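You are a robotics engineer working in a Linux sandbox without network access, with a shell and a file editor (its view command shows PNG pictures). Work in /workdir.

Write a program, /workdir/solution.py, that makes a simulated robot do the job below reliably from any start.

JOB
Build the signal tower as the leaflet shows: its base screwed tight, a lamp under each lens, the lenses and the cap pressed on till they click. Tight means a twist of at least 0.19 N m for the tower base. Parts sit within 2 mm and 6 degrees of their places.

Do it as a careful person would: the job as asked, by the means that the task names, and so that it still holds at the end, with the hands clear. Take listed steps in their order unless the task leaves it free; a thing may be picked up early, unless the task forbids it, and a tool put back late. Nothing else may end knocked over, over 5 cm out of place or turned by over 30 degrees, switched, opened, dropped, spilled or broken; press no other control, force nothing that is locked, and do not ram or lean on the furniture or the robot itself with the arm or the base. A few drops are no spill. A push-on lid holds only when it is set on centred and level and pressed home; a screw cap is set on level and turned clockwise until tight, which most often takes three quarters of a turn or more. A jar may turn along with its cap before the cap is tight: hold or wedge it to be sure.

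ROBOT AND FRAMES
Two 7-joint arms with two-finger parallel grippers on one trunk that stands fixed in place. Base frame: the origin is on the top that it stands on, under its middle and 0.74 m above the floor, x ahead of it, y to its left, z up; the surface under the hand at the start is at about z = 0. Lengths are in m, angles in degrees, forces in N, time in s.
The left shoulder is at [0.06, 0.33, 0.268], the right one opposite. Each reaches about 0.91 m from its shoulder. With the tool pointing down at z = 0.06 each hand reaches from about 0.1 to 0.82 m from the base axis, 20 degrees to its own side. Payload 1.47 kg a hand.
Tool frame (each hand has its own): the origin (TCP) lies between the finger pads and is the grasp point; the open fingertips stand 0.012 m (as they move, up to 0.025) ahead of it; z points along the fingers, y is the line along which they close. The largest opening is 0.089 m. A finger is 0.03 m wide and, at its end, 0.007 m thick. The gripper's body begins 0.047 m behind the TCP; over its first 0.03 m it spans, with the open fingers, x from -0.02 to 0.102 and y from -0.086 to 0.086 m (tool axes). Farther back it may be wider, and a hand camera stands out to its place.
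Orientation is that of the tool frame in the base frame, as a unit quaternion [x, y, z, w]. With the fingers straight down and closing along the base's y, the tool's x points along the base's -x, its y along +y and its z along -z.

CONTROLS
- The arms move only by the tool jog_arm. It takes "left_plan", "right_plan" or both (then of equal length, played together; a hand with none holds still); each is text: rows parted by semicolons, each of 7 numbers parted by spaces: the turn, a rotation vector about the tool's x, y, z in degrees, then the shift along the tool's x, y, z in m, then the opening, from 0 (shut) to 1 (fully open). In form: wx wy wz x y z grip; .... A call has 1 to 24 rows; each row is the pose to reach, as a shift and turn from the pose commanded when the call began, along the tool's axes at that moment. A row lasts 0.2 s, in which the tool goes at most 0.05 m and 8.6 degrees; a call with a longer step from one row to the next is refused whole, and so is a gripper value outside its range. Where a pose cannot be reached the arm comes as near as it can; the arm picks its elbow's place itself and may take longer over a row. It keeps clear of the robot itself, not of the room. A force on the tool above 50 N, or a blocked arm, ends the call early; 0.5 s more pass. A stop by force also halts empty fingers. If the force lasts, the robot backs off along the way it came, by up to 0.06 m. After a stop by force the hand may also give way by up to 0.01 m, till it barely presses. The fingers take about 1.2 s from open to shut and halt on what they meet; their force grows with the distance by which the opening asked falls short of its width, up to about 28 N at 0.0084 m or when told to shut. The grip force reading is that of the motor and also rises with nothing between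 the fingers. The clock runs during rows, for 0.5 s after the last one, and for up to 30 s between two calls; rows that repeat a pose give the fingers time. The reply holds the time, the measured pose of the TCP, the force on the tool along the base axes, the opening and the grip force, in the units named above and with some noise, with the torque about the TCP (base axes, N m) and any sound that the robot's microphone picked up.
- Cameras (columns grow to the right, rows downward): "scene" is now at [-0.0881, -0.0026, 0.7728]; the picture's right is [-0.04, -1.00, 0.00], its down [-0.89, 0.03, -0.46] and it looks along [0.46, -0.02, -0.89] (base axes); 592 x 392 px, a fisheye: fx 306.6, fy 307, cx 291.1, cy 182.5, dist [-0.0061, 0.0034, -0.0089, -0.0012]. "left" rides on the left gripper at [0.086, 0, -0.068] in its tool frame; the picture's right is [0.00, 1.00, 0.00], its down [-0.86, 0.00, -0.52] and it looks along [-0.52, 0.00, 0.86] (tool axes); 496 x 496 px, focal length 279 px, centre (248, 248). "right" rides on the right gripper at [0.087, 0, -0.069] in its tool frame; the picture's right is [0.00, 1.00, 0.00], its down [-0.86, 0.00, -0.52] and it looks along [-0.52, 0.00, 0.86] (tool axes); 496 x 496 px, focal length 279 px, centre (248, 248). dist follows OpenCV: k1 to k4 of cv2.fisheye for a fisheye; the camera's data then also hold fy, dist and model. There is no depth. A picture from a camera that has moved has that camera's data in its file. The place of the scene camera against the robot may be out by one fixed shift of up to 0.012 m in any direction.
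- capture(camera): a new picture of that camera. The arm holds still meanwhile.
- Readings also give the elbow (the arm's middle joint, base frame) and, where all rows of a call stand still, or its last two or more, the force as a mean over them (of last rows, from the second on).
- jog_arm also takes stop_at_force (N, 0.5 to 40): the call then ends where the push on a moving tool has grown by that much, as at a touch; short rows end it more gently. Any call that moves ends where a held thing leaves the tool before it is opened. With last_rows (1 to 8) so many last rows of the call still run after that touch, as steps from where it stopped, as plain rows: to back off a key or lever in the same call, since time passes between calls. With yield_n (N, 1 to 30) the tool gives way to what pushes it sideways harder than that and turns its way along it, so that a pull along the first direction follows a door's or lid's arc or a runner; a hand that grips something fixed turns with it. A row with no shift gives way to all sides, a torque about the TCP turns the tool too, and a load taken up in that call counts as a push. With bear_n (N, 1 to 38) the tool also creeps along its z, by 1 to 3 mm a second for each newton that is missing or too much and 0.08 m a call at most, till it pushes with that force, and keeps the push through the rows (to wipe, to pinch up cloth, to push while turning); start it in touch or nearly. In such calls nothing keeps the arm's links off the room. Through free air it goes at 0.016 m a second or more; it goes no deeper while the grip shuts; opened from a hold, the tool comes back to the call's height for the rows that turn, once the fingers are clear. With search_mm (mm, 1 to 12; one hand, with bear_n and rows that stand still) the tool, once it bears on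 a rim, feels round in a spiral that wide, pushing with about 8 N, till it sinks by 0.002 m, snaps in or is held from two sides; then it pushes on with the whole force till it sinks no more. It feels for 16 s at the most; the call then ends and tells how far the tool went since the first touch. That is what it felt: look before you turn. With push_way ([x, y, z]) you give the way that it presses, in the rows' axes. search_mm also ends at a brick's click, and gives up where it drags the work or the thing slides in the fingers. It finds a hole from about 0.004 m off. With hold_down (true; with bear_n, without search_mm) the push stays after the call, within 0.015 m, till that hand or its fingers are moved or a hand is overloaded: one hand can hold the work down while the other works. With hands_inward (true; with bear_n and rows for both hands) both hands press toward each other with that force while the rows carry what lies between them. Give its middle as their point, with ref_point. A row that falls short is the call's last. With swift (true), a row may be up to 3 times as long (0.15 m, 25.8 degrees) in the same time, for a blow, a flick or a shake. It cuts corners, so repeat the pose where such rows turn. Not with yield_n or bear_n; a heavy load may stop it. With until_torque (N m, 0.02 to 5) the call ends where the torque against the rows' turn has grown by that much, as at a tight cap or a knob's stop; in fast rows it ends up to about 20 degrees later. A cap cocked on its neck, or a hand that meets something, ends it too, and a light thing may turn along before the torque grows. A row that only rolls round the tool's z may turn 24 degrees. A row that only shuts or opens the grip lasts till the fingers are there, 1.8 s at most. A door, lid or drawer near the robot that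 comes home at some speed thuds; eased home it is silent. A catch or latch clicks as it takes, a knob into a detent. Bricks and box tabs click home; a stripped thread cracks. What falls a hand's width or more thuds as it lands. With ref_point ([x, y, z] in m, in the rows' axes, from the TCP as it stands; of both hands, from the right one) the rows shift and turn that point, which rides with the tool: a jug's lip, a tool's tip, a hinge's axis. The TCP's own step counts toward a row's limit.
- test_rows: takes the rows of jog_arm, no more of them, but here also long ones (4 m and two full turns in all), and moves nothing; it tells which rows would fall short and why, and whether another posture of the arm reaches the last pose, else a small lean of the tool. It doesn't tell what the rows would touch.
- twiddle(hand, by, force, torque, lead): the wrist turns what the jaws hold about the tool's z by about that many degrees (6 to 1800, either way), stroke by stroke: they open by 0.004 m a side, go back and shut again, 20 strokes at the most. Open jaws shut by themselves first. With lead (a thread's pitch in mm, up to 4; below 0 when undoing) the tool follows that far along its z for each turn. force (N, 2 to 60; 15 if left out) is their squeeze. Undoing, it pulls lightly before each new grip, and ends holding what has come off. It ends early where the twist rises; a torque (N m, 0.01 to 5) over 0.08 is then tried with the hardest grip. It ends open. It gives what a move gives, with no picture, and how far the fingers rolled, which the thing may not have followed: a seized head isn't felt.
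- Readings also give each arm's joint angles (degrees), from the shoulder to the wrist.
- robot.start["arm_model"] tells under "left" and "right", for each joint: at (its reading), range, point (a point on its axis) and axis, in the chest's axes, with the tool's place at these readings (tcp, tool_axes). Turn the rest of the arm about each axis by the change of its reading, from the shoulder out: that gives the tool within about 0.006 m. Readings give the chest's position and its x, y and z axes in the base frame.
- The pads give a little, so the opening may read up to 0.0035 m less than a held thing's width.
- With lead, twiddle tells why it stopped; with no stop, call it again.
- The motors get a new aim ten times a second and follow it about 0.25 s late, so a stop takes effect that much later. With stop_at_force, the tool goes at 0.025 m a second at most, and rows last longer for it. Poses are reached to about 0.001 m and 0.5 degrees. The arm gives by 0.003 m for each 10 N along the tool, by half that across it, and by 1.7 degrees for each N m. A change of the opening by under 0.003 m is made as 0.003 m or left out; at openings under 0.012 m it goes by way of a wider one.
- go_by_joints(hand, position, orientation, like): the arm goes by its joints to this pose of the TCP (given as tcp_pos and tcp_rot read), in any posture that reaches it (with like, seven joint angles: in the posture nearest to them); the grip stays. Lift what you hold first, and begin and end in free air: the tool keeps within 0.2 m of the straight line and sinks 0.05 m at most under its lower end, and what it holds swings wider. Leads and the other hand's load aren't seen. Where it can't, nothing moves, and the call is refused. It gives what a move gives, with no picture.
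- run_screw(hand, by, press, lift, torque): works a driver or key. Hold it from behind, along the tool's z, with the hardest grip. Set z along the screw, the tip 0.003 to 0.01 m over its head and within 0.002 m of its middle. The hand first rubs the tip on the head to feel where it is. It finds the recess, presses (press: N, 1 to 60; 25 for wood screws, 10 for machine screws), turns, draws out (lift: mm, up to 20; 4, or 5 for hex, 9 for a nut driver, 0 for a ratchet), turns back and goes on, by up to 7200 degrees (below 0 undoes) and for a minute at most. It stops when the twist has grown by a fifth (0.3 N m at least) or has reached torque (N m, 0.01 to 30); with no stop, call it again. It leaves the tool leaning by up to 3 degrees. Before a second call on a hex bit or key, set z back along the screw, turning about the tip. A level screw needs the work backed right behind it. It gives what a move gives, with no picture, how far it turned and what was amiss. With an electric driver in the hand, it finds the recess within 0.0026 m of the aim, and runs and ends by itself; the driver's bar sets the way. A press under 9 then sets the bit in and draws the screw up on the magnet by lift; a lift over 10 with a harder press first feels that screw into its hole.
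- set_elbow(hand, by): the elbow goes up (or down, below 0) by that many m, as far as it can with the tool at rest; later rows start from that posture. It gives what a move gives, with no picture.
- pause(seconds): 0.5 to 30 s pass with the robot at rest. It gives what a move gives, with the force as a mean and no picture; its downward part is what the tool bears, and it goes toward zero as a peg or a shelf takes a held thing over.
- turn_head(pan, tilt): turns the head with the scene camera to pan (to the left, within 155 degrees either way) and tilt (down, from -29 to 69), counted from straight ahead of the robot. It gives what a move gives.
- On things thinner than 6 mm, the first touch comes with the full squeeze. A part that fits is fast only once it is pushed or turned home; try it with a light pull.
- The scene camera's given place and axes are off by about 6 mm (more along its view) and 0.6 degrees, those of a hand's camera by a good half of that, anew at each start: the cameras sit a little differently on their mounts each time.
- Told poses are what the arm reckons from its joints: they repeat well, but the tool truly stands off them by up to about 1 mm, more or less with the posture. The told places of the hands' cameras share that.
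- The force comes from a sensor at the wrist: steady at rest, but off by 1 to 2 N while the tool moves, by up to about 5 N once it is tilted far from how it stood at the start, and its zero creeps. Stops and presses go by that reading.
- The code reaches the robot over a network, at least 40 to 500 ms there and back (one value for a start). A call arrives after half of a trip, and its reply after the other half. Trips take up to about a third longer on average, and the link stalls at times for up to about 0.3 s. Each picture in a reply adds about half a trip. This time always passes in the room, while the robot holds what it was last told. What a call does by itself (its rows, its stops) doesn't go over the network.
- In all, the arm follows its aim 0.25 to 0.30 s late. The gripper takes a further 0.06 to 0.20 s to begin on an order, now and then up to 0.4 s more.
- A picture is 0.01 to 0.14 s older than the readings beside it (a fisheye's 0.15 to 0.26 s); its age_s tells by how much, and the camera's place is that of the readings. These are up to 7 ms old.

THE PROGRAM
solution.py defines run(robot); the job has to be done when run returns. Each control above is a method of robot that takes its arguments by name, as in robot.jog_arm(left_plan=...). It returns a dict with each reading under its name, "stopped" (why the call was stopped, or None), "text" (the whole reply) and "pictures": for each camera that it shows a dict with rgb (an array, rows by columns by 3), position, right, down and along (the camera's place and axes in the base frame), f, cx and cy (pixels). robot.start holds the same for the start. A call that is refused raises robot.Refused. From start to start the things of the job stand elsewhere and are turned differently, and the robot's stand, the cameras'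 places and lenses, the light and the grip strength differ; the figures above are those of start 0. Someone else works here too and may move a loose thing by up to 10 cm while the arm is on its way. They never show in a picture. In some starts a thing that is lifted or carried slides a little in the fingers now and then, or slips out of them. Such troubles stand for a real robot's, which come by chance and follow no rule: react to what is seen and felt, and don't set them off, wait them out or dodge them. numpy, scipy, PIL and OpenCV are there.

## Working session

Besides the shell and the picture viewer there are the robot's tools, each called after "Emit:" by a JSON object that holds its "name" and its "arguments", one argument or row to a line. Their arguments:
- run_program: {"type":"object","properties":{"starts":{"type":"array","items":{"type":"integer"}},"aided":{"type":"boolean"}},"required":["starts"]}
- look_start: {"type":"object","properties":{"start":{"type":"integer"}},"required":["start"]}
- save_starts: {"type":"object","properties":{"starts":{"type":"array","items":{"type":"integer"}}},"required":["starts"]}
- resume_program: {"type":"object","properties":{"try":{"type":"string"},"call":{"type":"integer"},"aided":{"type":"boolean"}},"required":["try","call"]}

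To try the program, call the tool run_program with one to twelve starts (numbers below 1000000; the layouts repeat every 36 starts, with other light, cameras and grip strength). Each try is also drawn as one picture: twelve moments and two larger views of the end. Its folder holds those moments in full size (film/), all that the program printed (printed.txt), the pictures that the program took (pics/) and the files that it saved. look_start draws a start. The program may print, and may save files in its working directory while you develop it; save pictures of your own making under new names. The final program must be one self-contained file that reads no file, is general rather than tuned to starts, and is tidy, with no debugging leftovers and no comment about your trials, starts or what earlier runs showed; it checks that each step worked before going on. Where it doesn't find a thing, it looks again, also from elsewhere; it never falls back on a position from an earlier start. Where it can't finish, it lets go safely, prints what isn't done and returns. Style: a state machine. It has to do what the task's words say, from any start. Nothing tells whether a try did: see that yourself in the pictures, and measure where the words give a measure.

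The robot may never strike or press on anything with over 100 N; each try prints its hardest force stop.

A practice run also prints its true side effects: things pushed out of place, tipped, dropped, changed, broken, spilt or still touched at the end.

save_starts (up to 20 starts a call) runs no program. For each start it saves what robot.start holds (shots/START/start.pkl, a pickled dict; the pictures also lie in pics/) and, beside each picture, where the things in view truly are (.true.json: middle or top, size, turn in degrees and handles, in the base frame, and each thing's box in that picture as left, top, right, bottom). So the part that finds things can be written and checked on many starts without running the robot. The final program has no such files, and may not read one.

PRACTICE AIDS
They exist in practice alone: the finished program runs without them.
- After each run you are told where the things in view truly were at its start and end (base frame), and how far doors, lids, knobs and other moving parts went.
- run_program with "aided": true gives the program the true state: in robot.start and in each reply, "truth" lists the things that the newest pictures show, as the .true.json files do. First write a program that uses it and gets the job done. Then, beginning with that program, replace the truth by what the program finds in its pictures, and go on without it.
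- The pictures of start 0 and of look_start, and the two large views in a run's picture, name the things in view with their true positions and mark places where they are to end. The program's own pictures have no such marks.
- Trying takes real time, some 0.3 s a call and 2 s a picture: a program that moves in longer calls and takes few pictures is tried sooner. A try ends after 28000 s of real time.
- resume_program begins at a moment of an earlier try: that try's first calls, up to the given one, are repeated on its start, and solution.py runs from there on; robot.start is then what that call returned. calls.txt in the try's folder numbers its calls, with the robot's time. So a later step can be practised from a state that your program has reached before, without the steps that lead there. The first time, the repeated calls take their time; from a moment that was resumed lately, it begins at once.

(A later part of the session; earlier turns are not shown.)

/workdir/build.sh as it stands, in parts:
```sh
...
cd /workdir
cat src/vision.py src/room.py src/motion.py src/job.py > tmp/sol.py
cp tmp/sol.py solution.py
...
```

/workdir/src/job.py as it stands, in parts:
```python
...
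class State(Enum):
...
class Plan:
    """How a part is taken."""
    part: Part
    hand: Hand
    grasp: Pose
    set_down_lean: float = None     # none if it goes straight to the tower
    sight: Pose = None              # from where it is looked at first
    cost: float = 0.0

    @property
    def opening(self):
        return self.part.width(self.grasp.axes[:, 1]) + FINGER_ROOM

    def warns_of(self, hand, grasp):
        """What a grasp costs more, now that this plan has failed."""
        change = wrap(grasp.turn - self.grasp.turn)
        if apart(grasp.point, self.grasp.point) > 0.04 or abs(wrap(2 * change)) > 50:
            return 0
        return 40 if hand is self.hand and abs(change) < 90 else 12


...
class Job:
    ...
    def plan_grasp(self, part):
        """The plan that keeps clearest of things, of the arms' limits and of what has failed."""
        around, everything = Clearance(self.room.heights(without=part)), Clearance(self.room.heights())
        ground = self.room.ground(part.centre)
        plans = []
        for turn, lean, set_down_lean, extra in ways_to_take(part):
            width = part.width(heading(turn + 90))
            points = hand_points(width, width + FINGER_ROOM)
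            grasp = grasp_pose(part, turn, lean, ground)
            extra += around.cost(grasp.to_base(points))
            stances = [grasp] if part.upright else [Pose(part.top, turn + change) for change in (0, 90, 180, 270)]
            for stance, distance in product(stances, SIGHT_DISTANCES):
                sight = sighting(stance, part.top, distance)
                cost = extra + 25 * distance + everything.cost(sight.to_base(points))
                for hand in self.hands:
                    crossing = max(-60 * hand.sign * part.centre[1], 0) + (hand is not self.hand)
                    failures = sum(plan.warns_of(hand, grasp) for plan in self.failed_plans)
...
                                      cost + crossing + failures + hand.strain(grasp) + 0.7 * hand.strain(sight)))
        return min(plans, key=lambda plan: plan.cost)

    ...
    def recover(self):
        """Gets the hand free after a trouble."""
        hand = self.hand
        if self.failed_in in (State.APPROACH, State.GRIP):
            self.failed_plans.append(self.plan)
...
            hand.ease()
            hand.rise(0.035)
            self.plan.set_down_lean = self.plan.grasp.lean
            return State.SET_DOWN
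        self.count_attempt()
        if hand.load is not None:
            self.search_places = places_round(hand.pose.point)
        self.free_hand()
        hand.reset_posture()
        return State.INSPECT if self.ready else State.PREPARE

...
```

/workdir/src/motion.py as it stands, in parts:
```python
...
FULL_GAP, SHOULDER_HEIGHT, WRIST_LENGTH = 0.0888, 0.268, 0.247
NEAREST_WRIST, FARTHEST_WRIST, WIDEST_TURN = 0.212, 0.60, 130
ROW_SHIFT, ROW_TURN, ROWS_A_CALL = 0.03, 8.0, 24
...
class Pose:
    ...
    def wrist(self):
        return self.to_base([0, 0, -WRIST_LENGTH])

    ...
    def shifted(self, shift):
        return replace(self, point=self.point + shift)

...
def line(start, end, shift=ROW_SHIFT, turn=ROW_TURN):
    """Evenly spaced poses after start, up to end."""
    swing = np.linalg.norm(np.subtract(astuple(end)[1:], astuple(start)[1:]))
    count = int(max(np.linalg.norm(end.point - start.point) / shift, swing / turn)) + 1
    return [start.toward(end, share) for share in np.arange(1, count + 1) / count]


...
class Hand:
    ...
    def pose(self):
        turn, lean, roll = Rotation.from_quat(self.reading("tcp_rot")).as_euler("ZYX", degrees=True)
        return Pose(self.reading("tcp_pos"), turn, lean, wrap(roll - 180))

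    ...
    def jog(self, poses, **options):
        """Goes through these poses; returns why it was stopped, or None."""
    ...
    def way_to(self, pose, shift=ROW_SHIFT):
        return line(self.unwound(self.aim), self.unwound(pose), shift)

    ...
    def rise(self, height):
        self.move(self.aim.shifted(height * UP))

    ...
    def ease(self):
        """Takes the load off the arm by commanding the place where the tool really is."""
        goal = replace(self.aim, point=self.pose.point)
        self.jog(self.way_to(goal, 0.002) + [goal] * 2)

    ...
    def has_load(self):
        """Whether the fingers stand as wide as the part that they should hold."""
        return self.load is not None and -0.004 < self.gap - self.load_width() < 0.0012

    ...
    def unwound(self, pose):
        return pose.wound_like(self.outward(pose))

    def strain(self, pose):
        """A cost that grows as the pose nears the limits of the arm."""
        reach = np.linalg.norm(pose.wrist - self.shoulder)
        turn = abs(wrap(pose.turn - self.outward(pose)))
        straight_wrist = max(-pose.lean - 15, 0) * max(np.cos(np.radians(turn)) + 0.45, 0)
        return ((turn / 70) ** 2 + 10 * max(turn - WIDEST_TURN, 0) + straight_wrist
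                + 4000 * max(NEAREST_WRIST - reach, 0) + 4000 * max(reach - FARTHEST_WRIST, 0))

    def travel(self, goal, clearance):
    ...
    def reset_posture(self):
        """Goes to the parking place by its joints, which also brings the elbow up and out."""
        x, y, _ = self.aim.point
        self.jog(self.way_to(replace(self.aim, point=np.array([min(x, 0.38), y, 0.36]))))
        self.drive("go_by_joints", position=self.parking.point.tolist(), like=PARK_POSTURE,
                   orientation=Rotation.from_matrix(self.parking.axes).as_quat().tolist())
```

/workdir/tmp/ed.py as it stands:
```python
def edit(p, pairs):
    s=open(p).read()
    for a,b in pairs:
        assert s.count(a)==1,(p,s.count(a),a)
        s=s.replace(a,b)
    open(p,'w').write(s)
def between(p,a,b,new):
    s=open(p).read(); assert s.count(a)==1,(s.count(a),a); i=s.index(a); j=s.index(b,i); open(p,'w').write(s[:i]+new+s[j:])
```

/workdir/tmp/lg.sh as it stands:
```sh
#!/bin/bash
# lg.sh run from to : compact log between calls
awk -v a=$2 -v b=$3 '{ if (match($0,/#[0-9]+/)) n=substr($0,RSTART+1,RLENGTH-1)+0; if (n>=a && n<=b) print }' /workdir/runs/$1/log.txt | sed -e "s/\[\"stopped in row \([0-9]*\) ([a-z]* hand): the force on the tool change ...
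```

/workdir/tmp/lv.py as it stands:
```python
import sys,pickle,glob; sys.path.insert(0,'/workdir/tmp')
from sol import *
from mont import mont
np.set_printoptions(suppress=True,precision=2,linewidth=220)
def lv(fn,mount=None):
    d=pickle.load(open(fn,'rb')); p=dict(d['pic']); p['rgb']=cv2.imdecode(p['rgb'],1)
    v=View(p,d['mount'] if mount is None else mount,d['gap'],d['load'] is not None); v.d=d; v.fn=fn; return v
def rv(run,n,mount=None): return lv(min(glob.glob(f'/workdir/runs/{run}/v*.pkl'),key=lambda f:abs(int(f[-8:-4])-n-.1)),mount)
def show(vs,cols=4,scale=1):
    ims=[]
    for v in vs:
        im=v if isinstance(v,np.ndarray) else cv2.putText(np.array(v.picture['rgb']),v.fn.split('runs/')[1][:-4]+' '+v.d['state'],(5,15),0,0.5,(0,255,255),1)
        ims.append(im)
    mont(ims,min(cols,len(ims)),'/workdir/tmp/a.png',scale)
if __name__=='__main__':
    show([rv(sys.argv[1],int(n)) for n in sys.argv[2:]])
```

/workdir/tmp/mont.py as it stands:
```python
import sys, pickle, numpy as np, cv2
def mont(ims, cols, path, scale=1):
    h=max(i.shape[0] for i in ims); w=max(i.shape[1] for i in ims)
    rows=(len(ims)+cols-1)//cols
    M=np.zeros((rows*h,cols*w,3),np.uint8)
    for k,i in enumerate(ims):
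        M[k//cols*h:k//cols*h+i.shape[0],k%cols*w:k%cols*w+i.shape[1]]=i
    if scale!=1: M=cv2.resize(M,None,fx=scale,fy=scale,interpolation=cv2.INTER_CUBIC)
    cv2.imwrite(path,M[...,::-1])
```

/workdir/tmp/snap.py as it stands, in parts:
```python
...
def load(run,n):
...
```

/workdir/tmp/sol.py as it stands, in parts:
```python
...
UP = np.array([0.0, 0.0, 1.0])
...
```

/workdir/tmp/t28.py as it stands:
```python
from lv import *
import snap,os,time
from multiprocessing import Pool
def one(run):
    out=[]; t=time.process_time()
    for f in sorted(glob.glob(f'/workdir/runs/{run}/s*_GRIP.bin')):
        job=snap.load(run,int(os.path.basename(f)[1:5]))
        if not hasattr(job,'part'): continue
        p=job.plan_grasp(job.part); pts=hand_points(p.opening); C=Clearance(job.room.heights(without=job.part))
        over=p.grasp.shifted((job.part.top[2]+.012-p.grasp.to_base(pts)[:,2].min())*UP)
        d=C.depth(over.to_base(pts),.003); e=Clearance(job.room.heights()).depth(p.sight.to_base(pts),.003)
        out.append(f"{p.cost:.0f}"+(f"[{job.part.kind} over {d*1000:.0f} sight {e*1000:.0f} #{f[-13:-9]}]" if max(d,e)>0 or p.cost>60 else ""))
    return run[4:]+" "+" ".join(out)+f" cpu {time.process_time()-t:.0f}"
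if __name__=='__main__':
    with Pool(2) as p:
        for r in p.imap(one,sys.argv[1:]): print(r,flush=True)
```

```bash
cd /workdir && PYTHONPATH=tmp python3 - <<'E'
from ed import *
m='src/motion.py'; p='src/job.py'
edit(m,[('''        return ((turn / 70) ** 2 + 10 * max(turn - WIDEST_TURN, 0) + straight_wrist
                + 4000 * max(NEAREST_WRIST - reach, 0) + 4000 * max(reach - FARTHEST_WRIST, 0))
''','''        from_trunk = np.linalg.norm(np.linspace(self.shoulder[:2], pose.wrist[:2], 12), axis=1).min()
        return ((turn / 70) ** 2 + 10 * max(turn - WIDEST_TURN, 0) + straight_wrist
                + 40 * max(-self.sign * pose.point[1], 0) + 1000 * max(TRUNK_ROOM - from_trunk, 0)
                + 4000 * max(NEAREST_WRIST - reach, 0) + 4000 * max(reach - FARTHEST_WRIST, 0))
'''),
("NEAREST_WRIST, FARTHEST_WRIST, WIDEST_TURN = 0.212, 0.60, 130","NEAREST_WRIST, FARTHEST_WRIST, TRUNK_ROOM, WIDEST_TURN = 0.212, 0.60, 0.12, 130"),
('''        x, y, _ = self.aim.point
        self.jog(self.way_to(replace(self.aim, point=np.array([min(x, 0.38), y, 0.36]))))
''','''        start = self.unwound(self.aim)
        lifted = start.shifted(0.04 * UP)
        high = replace(start, point=np.array([min(start.point[0], 0.38), start.point[1], 0.36]))
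        self.jog(line(start, lifted) + line(lifted, high))
''')])
edit(p,[('''                    crossing = max(-60 * hand.sign * part.centre[1], 0) + (hand is not self.hand)
                    failures = sum(plan.warns_of(hand, grasp) for plan in self.failed_plans)
                    plans.append(Plan(part, hand, grasp, set_down_lean, sight,
                                      cost + crossing + failures + hand.strain(grasp) + 0.7 * hand.strain(sight)))
''','''                    own = (hand.strain(grasp) + 0.7 * hand.strain(sight) + (hand is not self.hand)
                           + sum(plan.warns_of(hand, grasp) for plan in self.failed_plans))
                    plans.append(Plan(part, hand, grasp, set_down_lean, sight, cost + own))
'''),
('''    cost: float = 0.0
''','''    cost: float = 0.0
    rescues: int = 0                # how often the part was to be set down after a trouble
'''),
('''        if hand.has_load() and self.failed_in not in (State.SET_DOWN, State.RECOVER):
            hand.ease()
            hand.rise(0.035)
            self.plan.set_down_lean = self.plan.grasp.lean
            return State.SET_DOWN
''','''        if hand.has_load() and self.plan.rescues < 2:
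            self.plan.rescues += 1
            self.plan.set_down_lean = self.plan.set_down_lean or self.plan.grasp.lean
            hand.ease()
            hand.reset_posture()
            return State.SET_DOWN
''')])
E
./chaos.sh 0.45 1; cd tmp; export OMP_NUM_THREADS=1; python3 t28.py 037_start49 037_start61 036_start65 036_start59
```

```text
1875 solution.py
start49 52 7 8 10 7 8 3 5 8 4 cpu 10
start61 13 4 9 6 3 9 4 5 10 67[cap over -23 sight -63 #0373] cpu 9
start65 38 6 5 8 4 4 3 3 4 5 cpu 9
start59 9 8 5 13 4 7 3 6 4 87[cap over -23 sight -62 #0369] cpu 10
```

Emit:
{"name": "run_program", "arguments": {
  "starts": [9,10,11,14,15,16],
  "aided": true
}}

```text
start 9: the program ran to its end; ended at 1113 s after 534 calls; force stops 0; side effects: none; picture: runs/045_start9/film.png
truly, at the start (base frame, m): weighted tower foot middle [0.326, -0.009, 0.017], turned 72.0 degrees; plug-in lamp middle [0.316, 0.314, 0.016], turned 110.0 degrees; plug-in lamp middle [0.231, 0.187, 0.02], turned 35.0 degrees; plug-in lamp middle [0.368, 0.175, 0.02], turned 8.0 degrees; plug-in lamp middle [0.286, 0.21, 0.02], turned 80.0 degrees; tower base middle [0.142, 0.226, 0.02], turned -112.0 degrees; green lens middle [0.326, -0.235, 0.026], turned 3.0 degrees; blue lens middle [0.25, -0.179, 0.026], turned 90.0 degrees; orange lens middle [0.408, -0.186, 0.022], turned -37.0 degrees; red lens middle [0.25, -0.261, 0.026], turned 90.0 degrees; tower cap middle [0.378, 0.234, 0.014], turned 144.0 degrees; signal tower leaflet middle [0.561, -0.01, 0.133], turned -90.0 degrees; box of terminals middle [0.748, -0.169, 0.215], turned -90.0 degrees; lens tray middle [0.291, -0.22, 0.006], turned -90.0 degrees; box of crimp lugs middle [0.738, -0.015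, 0.2], turned -91.0 degrees; lamp tray middle [0.321, 0.2, 0.007], turned -90.0 degrees
truly, at the end (base frame, m): weighted tower foot middle [0.326, -0.008, 0.017], turned 73.0 degrees; tower base middle [0.326, -0.008, 0.04], turned -105.0 degrees; green lens middle [0.326, -0.008, 0.076], turned 33.0 degrees; blue lens middle [0.326, -0.008, 0.114], turned 144.0 degrees; orange lens middle [0.326, -0.008, 0.152], turned -38.0 degrees; red lens middle [0.326, -0.008, 0.191], turned -91.0 degrees; tower cap middle [0.326, -0.008, 0.217], turned 165.0 degrees; orange work t-shirt middle [0.273, 0.519, 0.04], its own corners (two of the hem, then the upper outer ends) [[0.151, 0.522, 0.002], [0.282, 0.531, 0.002], [0.175, 0.406, 0.009], [0.187, 0.583, 0.001]], the middle of its top edge [0.388, 0.493, 0.005], 14% lying open; lens tray middle [0.291, -0.22, 0.006], turned -90.0 degrees; lamp tray middle [0.321, 0.2, 0.007], turned -90.0 degrees
#115 SEAT 2: CHAOS dropped green at [326.  -8. 128.]
#188 CARRY 4: CHAOS dropped blue at [ 283. -111.  137.]
#248 CARRY 5: CHAOS dropped lamp at [268.  41. 173.]
#355 CARRY 7: CHAOS dropped lamp at [238.  54. 124.]
#405 SEAT 8: CHAOS dropped red at [288. -29. 255.]
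The tower is built.
calls 534 time 1112.9

start 10: the program ran to its end; ended at 1874 s after 844 calls; force stops 0; side effects: none; picture: runs/045_start10/film.png
truly, at the start (base frame, m): weighted tower foot middle [0.183, 0.043, 0.017], turned 15.0 degrees; plug-in lamp middle [0.187, 0.208, 0.02], turned -90.0 degrees; plug-in lamp middle [0.243, 0.208, 0.02], turned -90.0 degrees; plug-in lamp middle [0.281, 0.214, 0.02], turned 41.0 degrees; plug-in lamp middle [0.323, 0.238, 0.02], turned -178.0 degrees; tower base middle [0.177, 0.286, 0.024], turned -123.0 degrees; green lens middle [0.19, -0.221, 0.026], turned 163.0 degrees; blue lens middle [0.2, -0.129, 0.026], turned 90.0 degrees; orange lens middle [0.366, -0.167, 0.022], turned 66.0 degrees; red lens middle [0.29, -0.125, 0.026], turned 167.0 degrees; tower cap middle [0.259, 0.304, 0.014], turned 155.0 degrees; box of crimp lugs middle [0.688, 0.035, 0.2], turned -91.0 degrees; signal tower leaflet middle [0.511, 0.04, 0.133], turned -90.0 degrees; box of terminals middle [0.698, -0.119, 0.215], turned -90.0 degrees; box of crimp lugs middle [0.688, 0.034, 0.16], turned -90.0 degrees; box of terminals middle [0.698, -0.117, 0.165], turned -91.0 degrees
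truly, at the end (base frame, m): weighted tower foot middle [0.183, 0.043, 0.017], turned 15.0 degrees; plug-in lamp middle [0.124, 0.056, 0.023], turned 136.0 degrees; tower base middle [0.183, 0.043, 0.04], turned -134.0 degrees; green lens middle [0.183, 0.043, 0.076], turned -165.0 degrees; blue lens middle [0.183, 0.043, 0.114], turned 130.0 degrees; orange lens middle [0.183, 0.043, 0.152], turned 97.0 degrees; red lens middle [0.29, -0.125, 0.026], turned 167.0 degrees; tower cap middle [0.259, 0.304, 0.014], turned 155.0 degrees; orange work t-shirt middle [0.223, 0.569, 0.04], its own corners (two of the hem, then the upper outer ends) [[0.101, 0.572, 0.002], [0.232, 0.581, 0.002], [0.125, 0.456, 0.009], [0.138, 0.633, 0.001]], the middle of its top edge [0.338, 0.543, 0.005], 14% lying open; lamp tray middle [0.27, 0.25, 0.007], turned -90.0 degrees; box of wall plugs middle [0.693, -0.433, 0.26], turned -90.0 degrees; lens tray middle [0.241, -0.17, 0.006], turned -90.0 degrees; box of wall plugs middle [0.693, -0.436, 0.18], turned -91.0 degrees; box of crimp lugs middle [0.688, 0.467, 0.16], turned -91.0 degrees; box of wood screws middle [0.683, 0.594, 0.23], turned -91.0 degrees; box of terminals middle [0.698, 0.315, 0.165], turned -89.0 degrees
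#49 CARRY 0: CHAOS dropped base at [174. 152. 110.]
#225 SEAT 3: CHAOS dropped lamp at [149.  70. 147.]
#277 CARRY 4: CHAOS dropped blue at [ 201. -131.   57.]
#338 CARRY 5: CHAOS dropped lamp at [224. 180. 128.]
#424 CARRY 6: CHAOS dropped orange at [ 316. -133.   89.]
#443 SET_DOWN 6: the right arm was stopped: stopped in row 7 (right hand): the held thing left the tool
Not done: lamp, red, cap (it was tried again and again).
calls 844 time 1874.3

start 11: the program ran to its end; ended at 1606 s after 760 calls; force stops 0; side effects: none; picture: runs/045_start11/film.png
truly, at the start (base frame, m): weighted tower foot middle [0.219, 0.004, 0.017], turned -13.0 degrees; plug-in lamp middle [0.342, 0.219, 0.02], turned 75.0 degrees; plug-in lamp middle [0.328, 0.182, 0.02], turned 103.0 degrees; plug-in lamp middle [0.421, 0.226, 0.02], turned -41.0 degrees; tower base middle [0.248, 0.218, 0.024], turned -12.0 degrees; green lens middle [0.333, -0.283, 0.026], turned 91.0 degrees; blue lens middle [0.235, -0.216, 0.026], turned -22.0 degrees; orange lens middle [0.332, -0.201, 0.026], turned 91.0 degrees; red lens middle [0.414, -0.218, 0.022], turned 152.0 degrees; tower cap middle [0.35, 0.31, 0.01], turned -44.0 degrees; signal tower leaflet middle [0.565, -0.022, 0.133], turned -91.0 degrees; lens tray middle [0.291, -0.242, 0.006], turned -89.0 degrees; box of terminals middle [0.748, -0.169, 0.215], turned -90.0 degrees; lamp tray middle [0.321, 0.2, 0.007], turned -90.0 degrees; box of crimp lugs middle [0.738, -0.015, 0.2], turned -91.0 degrees; box of wood screws middle [0.733, 0.126, 0.17], turned -91.0 degrees
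truly, at the end (base frame, m): weighted tower foot middle [0.219, 0.003, 0.017], turned -13.0 degrees; plug-in lamp middle [0.2, 0.069, 0.023], turned 151.0 degrees; tower base middle [0.219, 0.003, 0.04], turned 63.0 degrees; green lens middle [0.219, 0.003, 0.076], turned 53.0 degrees; blue lens middle [0.219, 0.003, 0.114], turned -41.0 degrees; orange lens middle [0.219, 0.003, 0.152], turned 120.0 degrees; red lens middle [0.409, -0.225, 0.022], turned 145.0 degrees; tower cap middle [0.35, 0.311, 0.01], turned -44.0 degrees; orange work t-shirt middle [0.273, 0.519, 0.04], its own corners (two of the hem, then the upper outer ends) [[0.151, 0.522, 0.002], [0.282, 0.531, 0.002], [0.175, 0.406, 0.009], [0.187, 0.583, 0.001]], the middle of its top edge [0.388, 0.493, 0.005], 14% lying open; lens tray middle [0.291, -0.243, 0.006], turned -89.0 degrees; lamp tray middle [0.321, 0.201, 0.007], turned -90.0 degrees
#49 CARRY 0: CHAOS dropped base at [209.  63. 137.]
#158 GRIP 0: the fingers missed the base, or caught something with it
#317 CARRY 2: CHAOS dropped green at [ 222. -119.  112.]
#420 CARRY 4: CHAOS dropped blue at [177. -61. 171.]
#587 SEAT 7: CHAOS dropped lamp at [181.  35. 210.]
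Not done: lamp, red, cap (no lamp was found).
calls 760 time 1606.3

start 14: the program ran to its end; ended at 824 s after 371 calls; force stops 0; side effects: none; picture: runs/045_start14/film.png
truly, at the start (base frame, m): weighted tower foot middle [0.291, 0.01, 0.017], turned 105.0 degrees; plug-in lamp middle [0.397, 0.309, 0.016], turned -47.0 degrees; plug-in lamp middle [0.425, 0.223, 0.02], turned 143.0 degrees; plug-in lamp middle [0.294, 0.219, 0.02], turned 64.0 degrees; plug-in lamp middle [0.319, 0.157, 0.02], turned -64.0 degrees; tower base middle [0.155, 0.227, 0.02], turned -3.0 degrees; green lens middle [0.332, -0.261, 0.026], turned 90.0 degrees; blue lens middle [0.25, -0.179, 0.026], turned 90.0 degrees; orange lens middle [0.332, -0.179, 0.026], turned 90.0 degrees; red lens middle [0.412, -0.208, 0.022], turned -147.0 degrees; tower cap middle [0.366, 0.236, 0.014], turned 90.0 degrees; signal tower leaflet middle [0.569, -0.026, 0.133], turned -91.0 degrees; box of terminals middle [0.748, -0.169, 0.215], turned -90.0 degrees; box of crimp lugs middle [0.738, -0.015, 0.2], turned -91.0 degrees; lens tray middle [0.291, -0.22, 0.006], turned -90.0 degrees; lamp tray middle [0.321, 0.2, 0.007], turned -90.0 degrees
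truly, at the end (base frame, m): weighted tower foot middle [0.291, 0.01, 0.017], turned 105.0 degrees; plug-in lamp middle [0.292, 0.011, 0.104], turned -57.0 degrees; plug-in lamp middle [0.425, 0.223, 0.02], turned 143.0 degrees; plug-in lamp middle [0.284, 0.195, 0.02], turned 55.0 degrees; tower base middle [0.291, 0.01, 0.04], turned -44.0 degrees; green lens middle [0.282, -0.16, 0.026], turned -67.0 degrees; blue lens middle [0.291, 0.011, 0.076], turned 90.0 degrees; orange lens middle [0.333, -0.18, 0.026], turned 90.0 degrees; red lens middle [0.412, -0.208, 0.022], turned -147.0 degrees; tower cap middle [0.366, 0.236, 0.014], turned 90.0 degrees; orange work t-shirt middle [0.273, 0.519, 0.04], its own corners (two of the hem, then the upper outer ends) [[0.151, 0.522, 0.002], [0.282, 0.531, 0.002], [0.175, 0.406, 0.009], [0.188, 0.583, 0.001]], the middle of its top edge [0.388, 0.493, 0.005], 14% lying open; lens tray middle [0.291, -0.22, 0.006], turned -90.0 degrees; lamp tray middle [0.321, 0.2, 0.007], turned -90.0 degrees
#121 CARRY 2: CHAOS dropped green at [264. -79. 124.]
#137 GRIP 2: the fingers met something over the green
#175 GRIP 2: the fingers met something over the green
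#188 GRIP 2: the fingers met something over the green
#284 CARRY 3: CHAOS dropped lamp at [285. 195.  60.]
Not done: blue, lamp, orange, lamp, red, cap (no blue was found).
calls 371 time 824.4

start 15: the program ran to its end; ended at 1188 s after 486 calls; force stops 0; side effects: none; picture: runs/045_start15/film.png
truly, at the start (base frame, m): weighted tower foot middle [0.318, -0.015, 0.017], turned 64.0 degrees; plug-in lamp middle [0.418, 0.205, 0.02], turned -163.0 degrees; plug-in lamp middle [0.335, 0.172, 0.02], turned -94.0 degrees; plug-in lamp middle [0.297, 0.313, 0.016], turned 84.0 degrees; plug-in lamp middle [0.405, 0.158, 0.02], turned -90.0 degrees; tower base middle [0.23, 0.228, 0.024], turned -73.0 degrees; green lens middle [0.33, -0.25, 0.026], turned 89.0 degrees; blue lens middle [0.235, -0.266, 0.026], turned 90.0 degrees; orange lens middle [0.405, -0.181, 0.022], turned -91.0 degrees; red lens middle [0.419, -0.252, 0.022], turned -158.0 degrees; tower cap middle [0.326, 0.24, 0.014], turned -20.0 degrees; signal tower leaflet middle [0.562, -0.047, 0.133], turned -90.0 degrees; lens tray middle [0.291, -0.22, 0.006], turned -90.0 degrees; lamp tray middle [0.321, 0.2, 0.007], turned -90.0 degrees; box of wood screws middle [0.733, 0.126, 0.17], turned -91.0 degrees; box of terminals middle [0.748, 0.265, 0.165], turned -89.0 degrees
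truly, at the end (base frame, m): weighted tower foot middle [0.318, -0.015, 0.017], turned 64.0 degrees; plug-in lamp middle [0.214, 0.044, 0.009], turned -157.0 degrees; plug-in lamp middle [0.318, -0.015, 0.066], turned 84.0 degrees; tower base middle [0.318, -0.015, 0.04], turned -125.0 degrees; green lens middle [-0.004, -0.102, 0.025], turned -180.0 degrees; blue lens middle [0.235, -0.266, 0.026], turned 90.0 degrees; orange lens middle [0.405, -0.181, 0.022], turned -91.0 degrees; red lens middle [0.419, -0.252, 0.022], turned -158.0 degrees; tower cap middle [0.326, 0.24, 0.014], turned -20.0 degrees; orange work t-shirt middle [0.273, 0.519, 0.04], its own corners (two of the hem, then the upper outer ends) [[0.151, 0.522, 0.002], [0.282, 0.531, 0.002], [0.175, 0.406, 0.009], [0.188, 0.583, 0.001]], the middle of its top edge [0.388, 0.493, 0.005], 14% lying open; lens tray middle [0.291, -0.22, 0.006], turned -90.0 degrees; lamp tray middle [0.321, 0.2, 0.007], turned -90.0 degrees
#49 CARRY 0: CHAOS dropped base at [267.  70. 122.]
#82 GRIP 0: the fingers missed the base, or caught something with it
#121 GRIP 0: the left arm fell short
#152 GRIP 0: the fingers missed the base, or caught something with it
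#277 CARRY 1: CHAOS dropped lamp at [271.  40.  96.]
#321 CARRY 2: CHAOS dropped green at [ 281. -126.  103.]
#360 APPROACH 2: the left arm fell short
#374 APPROACH 2: the left arm fell short
#388 APPROACH 2: the left arm fell short
#403 APPROACH 2: the left arm fell short
#417 APPROACH 2: the left arm fell short
#431 APPROACH 2: the left arm fell short
#445 APPROACH 2: the left arm fell short
#459 APPROACH 2: the left arm fell short
#474 APPROACH 2: the left arm fell short
Not done: green, lamp, blue, lamp, orange, lamp, red, cap (the left arm fell short).
calls 486 time 1187.5

start 16: the program ran to its end; ended at 1410 s after 604 calls; force stops 0; side effects: none; picture: runs/045_start16/film.png
truly, at the start (base frame, m): weighted tower foot middle [0.212, 0.007, 0.017], turned 4.0 degrees; plug-in lamp middle [0.258, 0.16, 0.02], turned 173.0 degrees; plug-in lamp middle [0.425, 0.201, 0.02], turned -80.0 degrees; plug-in lamp middle [0.428, 0.168, 0.02], turned 11.0 degrees; plug-in lamp middle [0.412, 0.238, 0.02], turned 32.0 degrees; tower base middle [0.224, 0.251, 0.024], turned -105.0 degrees; green lens middle [0.42, -0.277, 0.022], turned 129.0 degrees; blue lens middle [0.25, -0.179, 0.026], turned 90.0 degrees; orange lens middle [0.332, -0.179, 0.026], turned 90.0 degrees; red lens middle [0.25, -0.261, 0.026], turned 90.0 degrees; tower cap middle [0.308, 0.23, 0.014], turned 63.0 degrees; signal tower leaflet middle [0.566, 0.005, 0.133], turned -89.0 degrees; lens tray middle [0.291, -0.22, 0.006], turned -90.0 degrees; lamp tray middle [0.321, 0.2, 0.007], turned -90.0 degrees; box of terminals middle [0.748, -0.169, 0.215], turned -90.0 degrees; box of terminals middle [0.748, -0.167, 0.165], turned -91.0 degrees
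truly, at the end (base frame, m): weighted tower foot middle [0.211, 0.008, 0.017], turned 4.0 degrees; tower base middle [0.211, 0.008, 0.04], turned -110.0 degrees; green lens middle [0.211, 0.008, 0.076], turned 156.0 degrees; blue lens middle [0.211, 0.008, 0.114], turned 105.0 degrees; orange lens middle [0.211, 0.008, 0.152], turned -143.0 degrees; red lens middle [0.211, 0.008, 0.191], turned 115.0 degrees; tower cap middle [0.211, 0.008, 0.217], turned 61.0 degrees; orange work t-shirt middle [0.273, 0.519, 0.04], its own corners (two of the hem, then the upper outer ends) [[0.151, 0.522, 0.002], [0.282, 0.531, 0.002], [0.175, 0.406, 0.009], [0.187, 0.583, 0.001]], the middle of its top edge [0.388, 0.493, 0.005], 14% lying open; lens tray middle [0.291, -0.22, 0.006], turned -90.0 degrees; lamp tray middle [0.321, 0.2, 0.007], turned -90.0 degrees
#88 CARRY 1: CHAOS dropped lamp at [209. 104.  84.]
#142 CARRY 2: CHAOS dropped green at [ 313. -182.   88.]
#264 CARRY 4: CHAOS dropped blue at [ 224. -142.   89.]
#366 CARRY 6: CHAOS dropped orange at [181. -63. 196.]
#444 GRIP 7: the fingers met something over the lamp
The tower is built.
calls 604 time 1409.8
```

```bash
cd /workdir && tmp/lg.sh 045_start14 128 262 330 | grep -E "^==|part|TROUBLE" | grep -v CHOOSE\ g | cut -c1-330 | head -70
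```

```text
== SEARCH green #130
 parts [('lamp', [293, 10, 16], 'U', 0.84), ('lamp', [425, 221, 20], 'U', 0.97), ('lamp', [398, 306, 16], 'U', 0.95), ('cap', [366, 236, 14], 'U', 0.83), ('lamp', [295, 220, 20], 'U', 0.97), ('blue', [249, -181, 26], 'U', 0.97), ('orange', [332, -181, 26], 'U', 0.97), ('red', [412, -208, 22], 'U', 0.96), ('green', [297, -152, 29
== APPROACH green #132
 part green [ 296.2 -145.1 26. ] [-0. -0. -1.] cost 202 lean 30 down -60 -> GRIP
== GRIP green #135
!! TROUBLE the fingers met something over the green
== RECOVER green #137
== INSPECT green #141
== APPROACH green #146
 parts [('lamp', [293, 10, 16], 'U', 0.84), ('lamp', [425, 221, 20], 'U', 0.97), ('lamp', [398, 306, 16], 'U', 0.95), ('cap', [366, 236, 14], 'U', 0.83), ('lamp', [295, 220, 20], 'U', 0.97), ('red', [412, -208, 22], 'U', 0.96), ('orange', [331, -181, 26], 'U', 0.95), ('blue', [249, -181, 26], 'U', 0.97)]
 part green [ 296.2 -145.1 26. ] [-0. -0. -1.] cost 223 lean 30 down -60 -> CHOOSE
== SEARCH green #148
 parts [('lamp', [293, 10, 16], 'U', 0.84), ('lamp', [425, 221, 20], 'U', 0.97), ('lamp', [398, 306, 16], 'U', 0.95), ('cap', [366, 236, 14], 'U', 0.83), ('lamp', [295, 220, 20], 'U', 0.97), ('blue', [248, -181, 26], 'U', 0.98), ('orange', [332, -181, 26], 'U', 0.97), ('red', [412, -209, 22], 'U', 0.97), ('green', [294, -147, 26
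== APPROACH green #150
 parts [('lamp', [293, 10, 16], 'U', 0.84), ('lamp', [425, 221, 20], 'U', 0.97), ('lamp', [398, 306, 16], 'U', 0.95), ('cap', [366, 236, 14], 'U', 0.83), ('lamp', [295, 220, 20], 'U', 0.97), ('orange', [332, -181, 26], 'U', 0.97), ('red', [412, -209, 22], 'U', 0.97), ('blue', [249, -182, 26], 'U', 0.96)]
 part green [ 294.2 -146.7 26. ] [-0. -0. -1.] cost 208 lean 30 down -60 -> CHOOSE
== SEARCH green #152
 parts [('lamp', [293, 10, 16], 'U', 0.84), ('lamp', [425, 221, 20], 'U', 0.97), ('lamp', [398, 306, 16], 'U', 0.95), ('cap', [366, 236, 14], 'U', 0.83), ('lamp', [295, 220, 20], 'U', 0.97), ('orange', [332, -181, 26], 'U', 0.98), ('blue', [248, -181, 26], 'U', 0.97), ('red', [411, -209, 22], 'U', 0.96), ('green', [295, -146, 26
== APPROACH green #154
 parts [('lamp', [293, 10, 16], 'U', 0.84), ('lamp', [425, 221, 20], 'U', 0.97), ('lamp', [398, 306, 16], 'U', 0.95), ('cap', [366, 236, 14], 'U', 0.83), ('lamp', [295, 220, 20], 'U', 0.97), ('orange', [332, -181, 26], 'U', 0.98), ('red', [411, -209, 22], 'U', 0.96), ('blue', [249, -181, 26], 'U', 0.97)]
 part green [ 294.9 -146.3 26. ] [-0. -0. -1.] cost 208 lean 30 down -60 -> CHOOSE
== SEARCH green #156
 parts [('lamp', [293, 10, 16], 'U', 0.84), ('lamp', [425, 221, 20], 'U', 0.97), ('lamp', [398, 306, 16], 'U', 0.95), ('cap', [366, 236, 14], 'U', 0.83), ('lamp', [295, 220, 20], 'U', 0.97), ('orange', [331, -181, 26], 'U', 0.98), ('blue', [248, -181, 26], 'U', 0.97), ('red', [411, -209, 22], 'U', 0.97), ('green', [294, -146, 26
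== APPROACH green #158
 parts [('lamp', [293, 10, 16], 'U', 0.84), ('lamp', [425, 221, 20], 'U', 0.97), ('lamp', [398, 306, 16], 'U', 0.95), ('cap', [366, 236, 14], 'U', 0.83), ('lamp', [295, 220, 20], 'U', 0.97), ('orange', [331, -181, 26], 'U', 0.98), ('red', [411, -209, 22], 'U', 0.97), ('blue', [248, -181, 26], 'U', 0.96)]
 part green [ 293.9 -146.3 26. ] [-0. -0. -1.] cost 208 lean 30 down -60 -> CHOOSE
== SEARCH green #160
 parts [('lamp', [293, 10, 16], 'U', 0.84), ('lamp', [425, 221, 20], 'U', 0.97), ('lamp', [398, 306, 16], 'U', 0.95), ('cap', [366, 236, 14], 'U', 0.83), ('lamp', [295, 220, 20], 'U', 0.97), ('orange', [331, -181, 26], 'U', 0.98), ('blue', [248, -181, 26], 'U', 0.97), ('red', [411, -210, 22], 'U', 0.96), ('green', [295, -147, 26
== APPROACH green #162
 parts [('lamp', [293, 10, 16], 'U', 0.84), ('lamp', [425, 221, 20], 'U', 0.97), ('lamp', [398, 306, 16], 'U', 0.95), ('cap', [366, 236, 14], 'U', 0.83), ('lamp', [295, 220, 20], 'U', 0.97), ('orange', [331, -181, 26], 'U', 0.98), ('red', [411, -210, 22], 'U', 0.96), ('blue', [249, -181, 26], 'U', 0.96)]
 part green [ 294.8 -147.4 26. ] [-0. -0. -1.] cost 216 lean 30 down -60 -> CHOOSE
== SEARCH green #164
 parts [('lamp', [293, 10, 16], 'U', 0.84), ('lamp', [425, 221, 20], 'U', 0.97), ('lamp', [398, 306, 16], 'U', 0.95), ('cap', [366, 236, 14], 'U', 0.83), ('lamp', [295, 220, 20], 'U', 0.97), ('orange', [331, -181, 26], 'U', 0.98), ('red', [411, -209, 22], 'U', 0.97), ('blue', [248, -181, 26], 'U', 0.97), ('green', [294, -147, 26
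== APPROACH green #166
 parts [('lamp', [293, 10, 16], 'U', 0.84), ('lamp', [425, 221, 20], 'U', 0.97), ('lamp', [398, 306, 16], 'U', 0.95), ('cap', [366, 236, 14], 'U', 0.83), ('lamp', [295, 220, 20], 'U', 0.97), ('orange', [331, -181, 26], 'U', 0.98), ('red', [411, -209, 22], 'U', 0.97), ('blue', [248, -181, 26], 'U', 0.97)]
 part green [ 294. -146.8 26. ] [-0. -0. -1.] cost 208 lean 30 down -60 -> CHOOSE
== SEARCH green #168
 parts [('lamp', [293, 10, 16], 'U', 0.84), ('lamp', [425, 221, 20], 'U', 0.97), ('lamp', [398, 306, 16], 'U', 0.95), ('cap', [366, 236, 14], 'U', 0.83), ('lamp', [295, 220, 20], 'U', 0.97), ('red', [411, -209, 22], 'U', 0.97), ('orange', [331, -181, 26], 'U', 0.97), ('blue', [249, -181, 26], 'U', 0.97), ('green', [295, -146, 26
== APPROACH green #170
 part green [ 298. -147.8 26. ] [-0. -0. -1.] cost 217 lean 30 down -60 -> GRIP
== GRIP green #173
!! TROUBLE the fingers met something over the green
== RECOVER green #175
== INSPECT green #179
== APPROACH green #183
 part green [ 296.2 -145.4 26. ] [-0. -0. -1.] cost 223 lean 30 down -60 -> GRIP
== GRIP green #186
!! TROUBLE the fingers met something over the green
== RECOVER green #188
== INSPECT green #192
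== APPROACH green #196
 part green [ 247.5 -181.9 26.2] [0. 0. 1.] cost 7 lean 0 down None -> GRIP
== GRIP green #200
== CARRY green #204
== SEAT green #206
== PRESS green #213
```

```bash
cd /workdir/tmp && python3 - <<'E'
from lv import *
import snap,os
vs=[rv('045_start14',n) for n in (134,147,198,200)]+[rv('045_start10',n) for n in (800,820)]+[rv('045_start11',n) for n in (600,604)]
show(vs,4,0.8)
for v in vs[:4]: print(v.fn[-9:],[(t['name'][:5],np.round(np.array(t['centre'])*1000).astype(int).tolist(),t['tilt']) for t in v.d['truth'] if 'lens' in t['name'] and 'tray' not in t['name']])
job=snap.load('045_start14',196); print([(p.kind,np.round(p.centre*1000),p.wall.round()) for p in job.room.parts if p.family=='socket'])
job=snap.load('045_start14',200); p=job.plan.part; print(p.kind,p.wall.round())
E
cd ..; tmp/lg.sh 045_start10 560 700 330 | grep -E "^==|part |TROUBLE" | grep -v CHOOSE\ l | cut -c1-130 | head -30
```

```text
v0134.pkl [('green', [294, -148, 38], 142), ('blue ', [250, -180, 26], 0), ('orang', [333, -180, 26], 0), ('red l', [412, -208, 22], 0)]
v0148.pkl [('green', [293, -148, 38], 143), ('blue ', [249, -180, 26], 0), ('orang', [333, -180, 26], 0), ('red l', [412, -208, 22], 0)]
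v0198.pkl [('green', [292, -150, 37], 147), ('blue ', [248, -181, 26], 0), ('orang', [333, -180, 26], 0), ('red l', [412, -208, 22], 0)]
v0200.pkl [('green', [292, -150, 37], 147), ('blue ', [248, -181, 26], 0), ('orang', [333, -180, 26], 0), ('red l', [412, -208, 22], 0)]
[('red', array([ 411., -209.,   22.]), array([   0.,    0.,    0.,    0.,    0.,    0.,    0., 3408.,   59.,    0.])), ('green', array([ 248., -182.,   26.]), array([  11.,    0.,  533.,    0.,    0., 1070.,  997.,    0.,    0.,    0.])), ('orange', array([ 332., -181.,   26.]), array([   0.,    5.,    0.,    0.,    0.,    7.,    0.,    0., 1429.,  204.])), ('green', array([ 296., -145.,   26.]), array([   2.,    0.,  417.,    0.,    0., 2121.,    0.,    0.,    0.,    0.]))]
green [  2.   0.  29.   0.   0. 271.  57.   0.   0.   0.]
 part lamp [124.6 57.4 23. ] [0.9 0.3 0. ] cost 436 lean 30 down -60 -> CHOOSE
== SEARCH lamp #560
== SEARCH lamp #562
== SEARCH lamp #564
== APPROACH lamp #566
 part lamp [114.3 59.1 23. ] [1. 0.1 0. ] cost 207 lean 25 down 25 -> CHOOSE
== SEARCH lamp #570
== SEARCH lamp #574
== SEARCH lamp #576
== SEARCH lamp #578
== SEARCH lamp #580
== SEARCH lamp #583
== APPROACH lamp #585
 part lamp [123.9 57.7 23. ] [0.8 0.5 0. ] cost 455 lean 30 down -60 -> CHOOSE
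== SEARCH lamp #588
== SEARCH lamp #590
== SEARCH lamp #592
== SEARCH lamp #594
== SEARCH lamp #596
== SEARCH lamp #599
== APPROACH lamp #601
 part lamp [124.7 56.1 23. ] [0.8 0.5 0. ] cost 455 lean 30 down -60 -> CHOOSE
== SEARCH lamp #604
== SEARCH lamp #606
== SEARCH lamp #608
== SEARCH lamp #610
== SEARCH lamp #612
== SEARCH lamp #615
== APPROACH lamp #617
 part lamp [124.5 56.2 23. ] [0.8 0.5 0. ] cost 455 lean 30 down -60 -> CHOOSE
```

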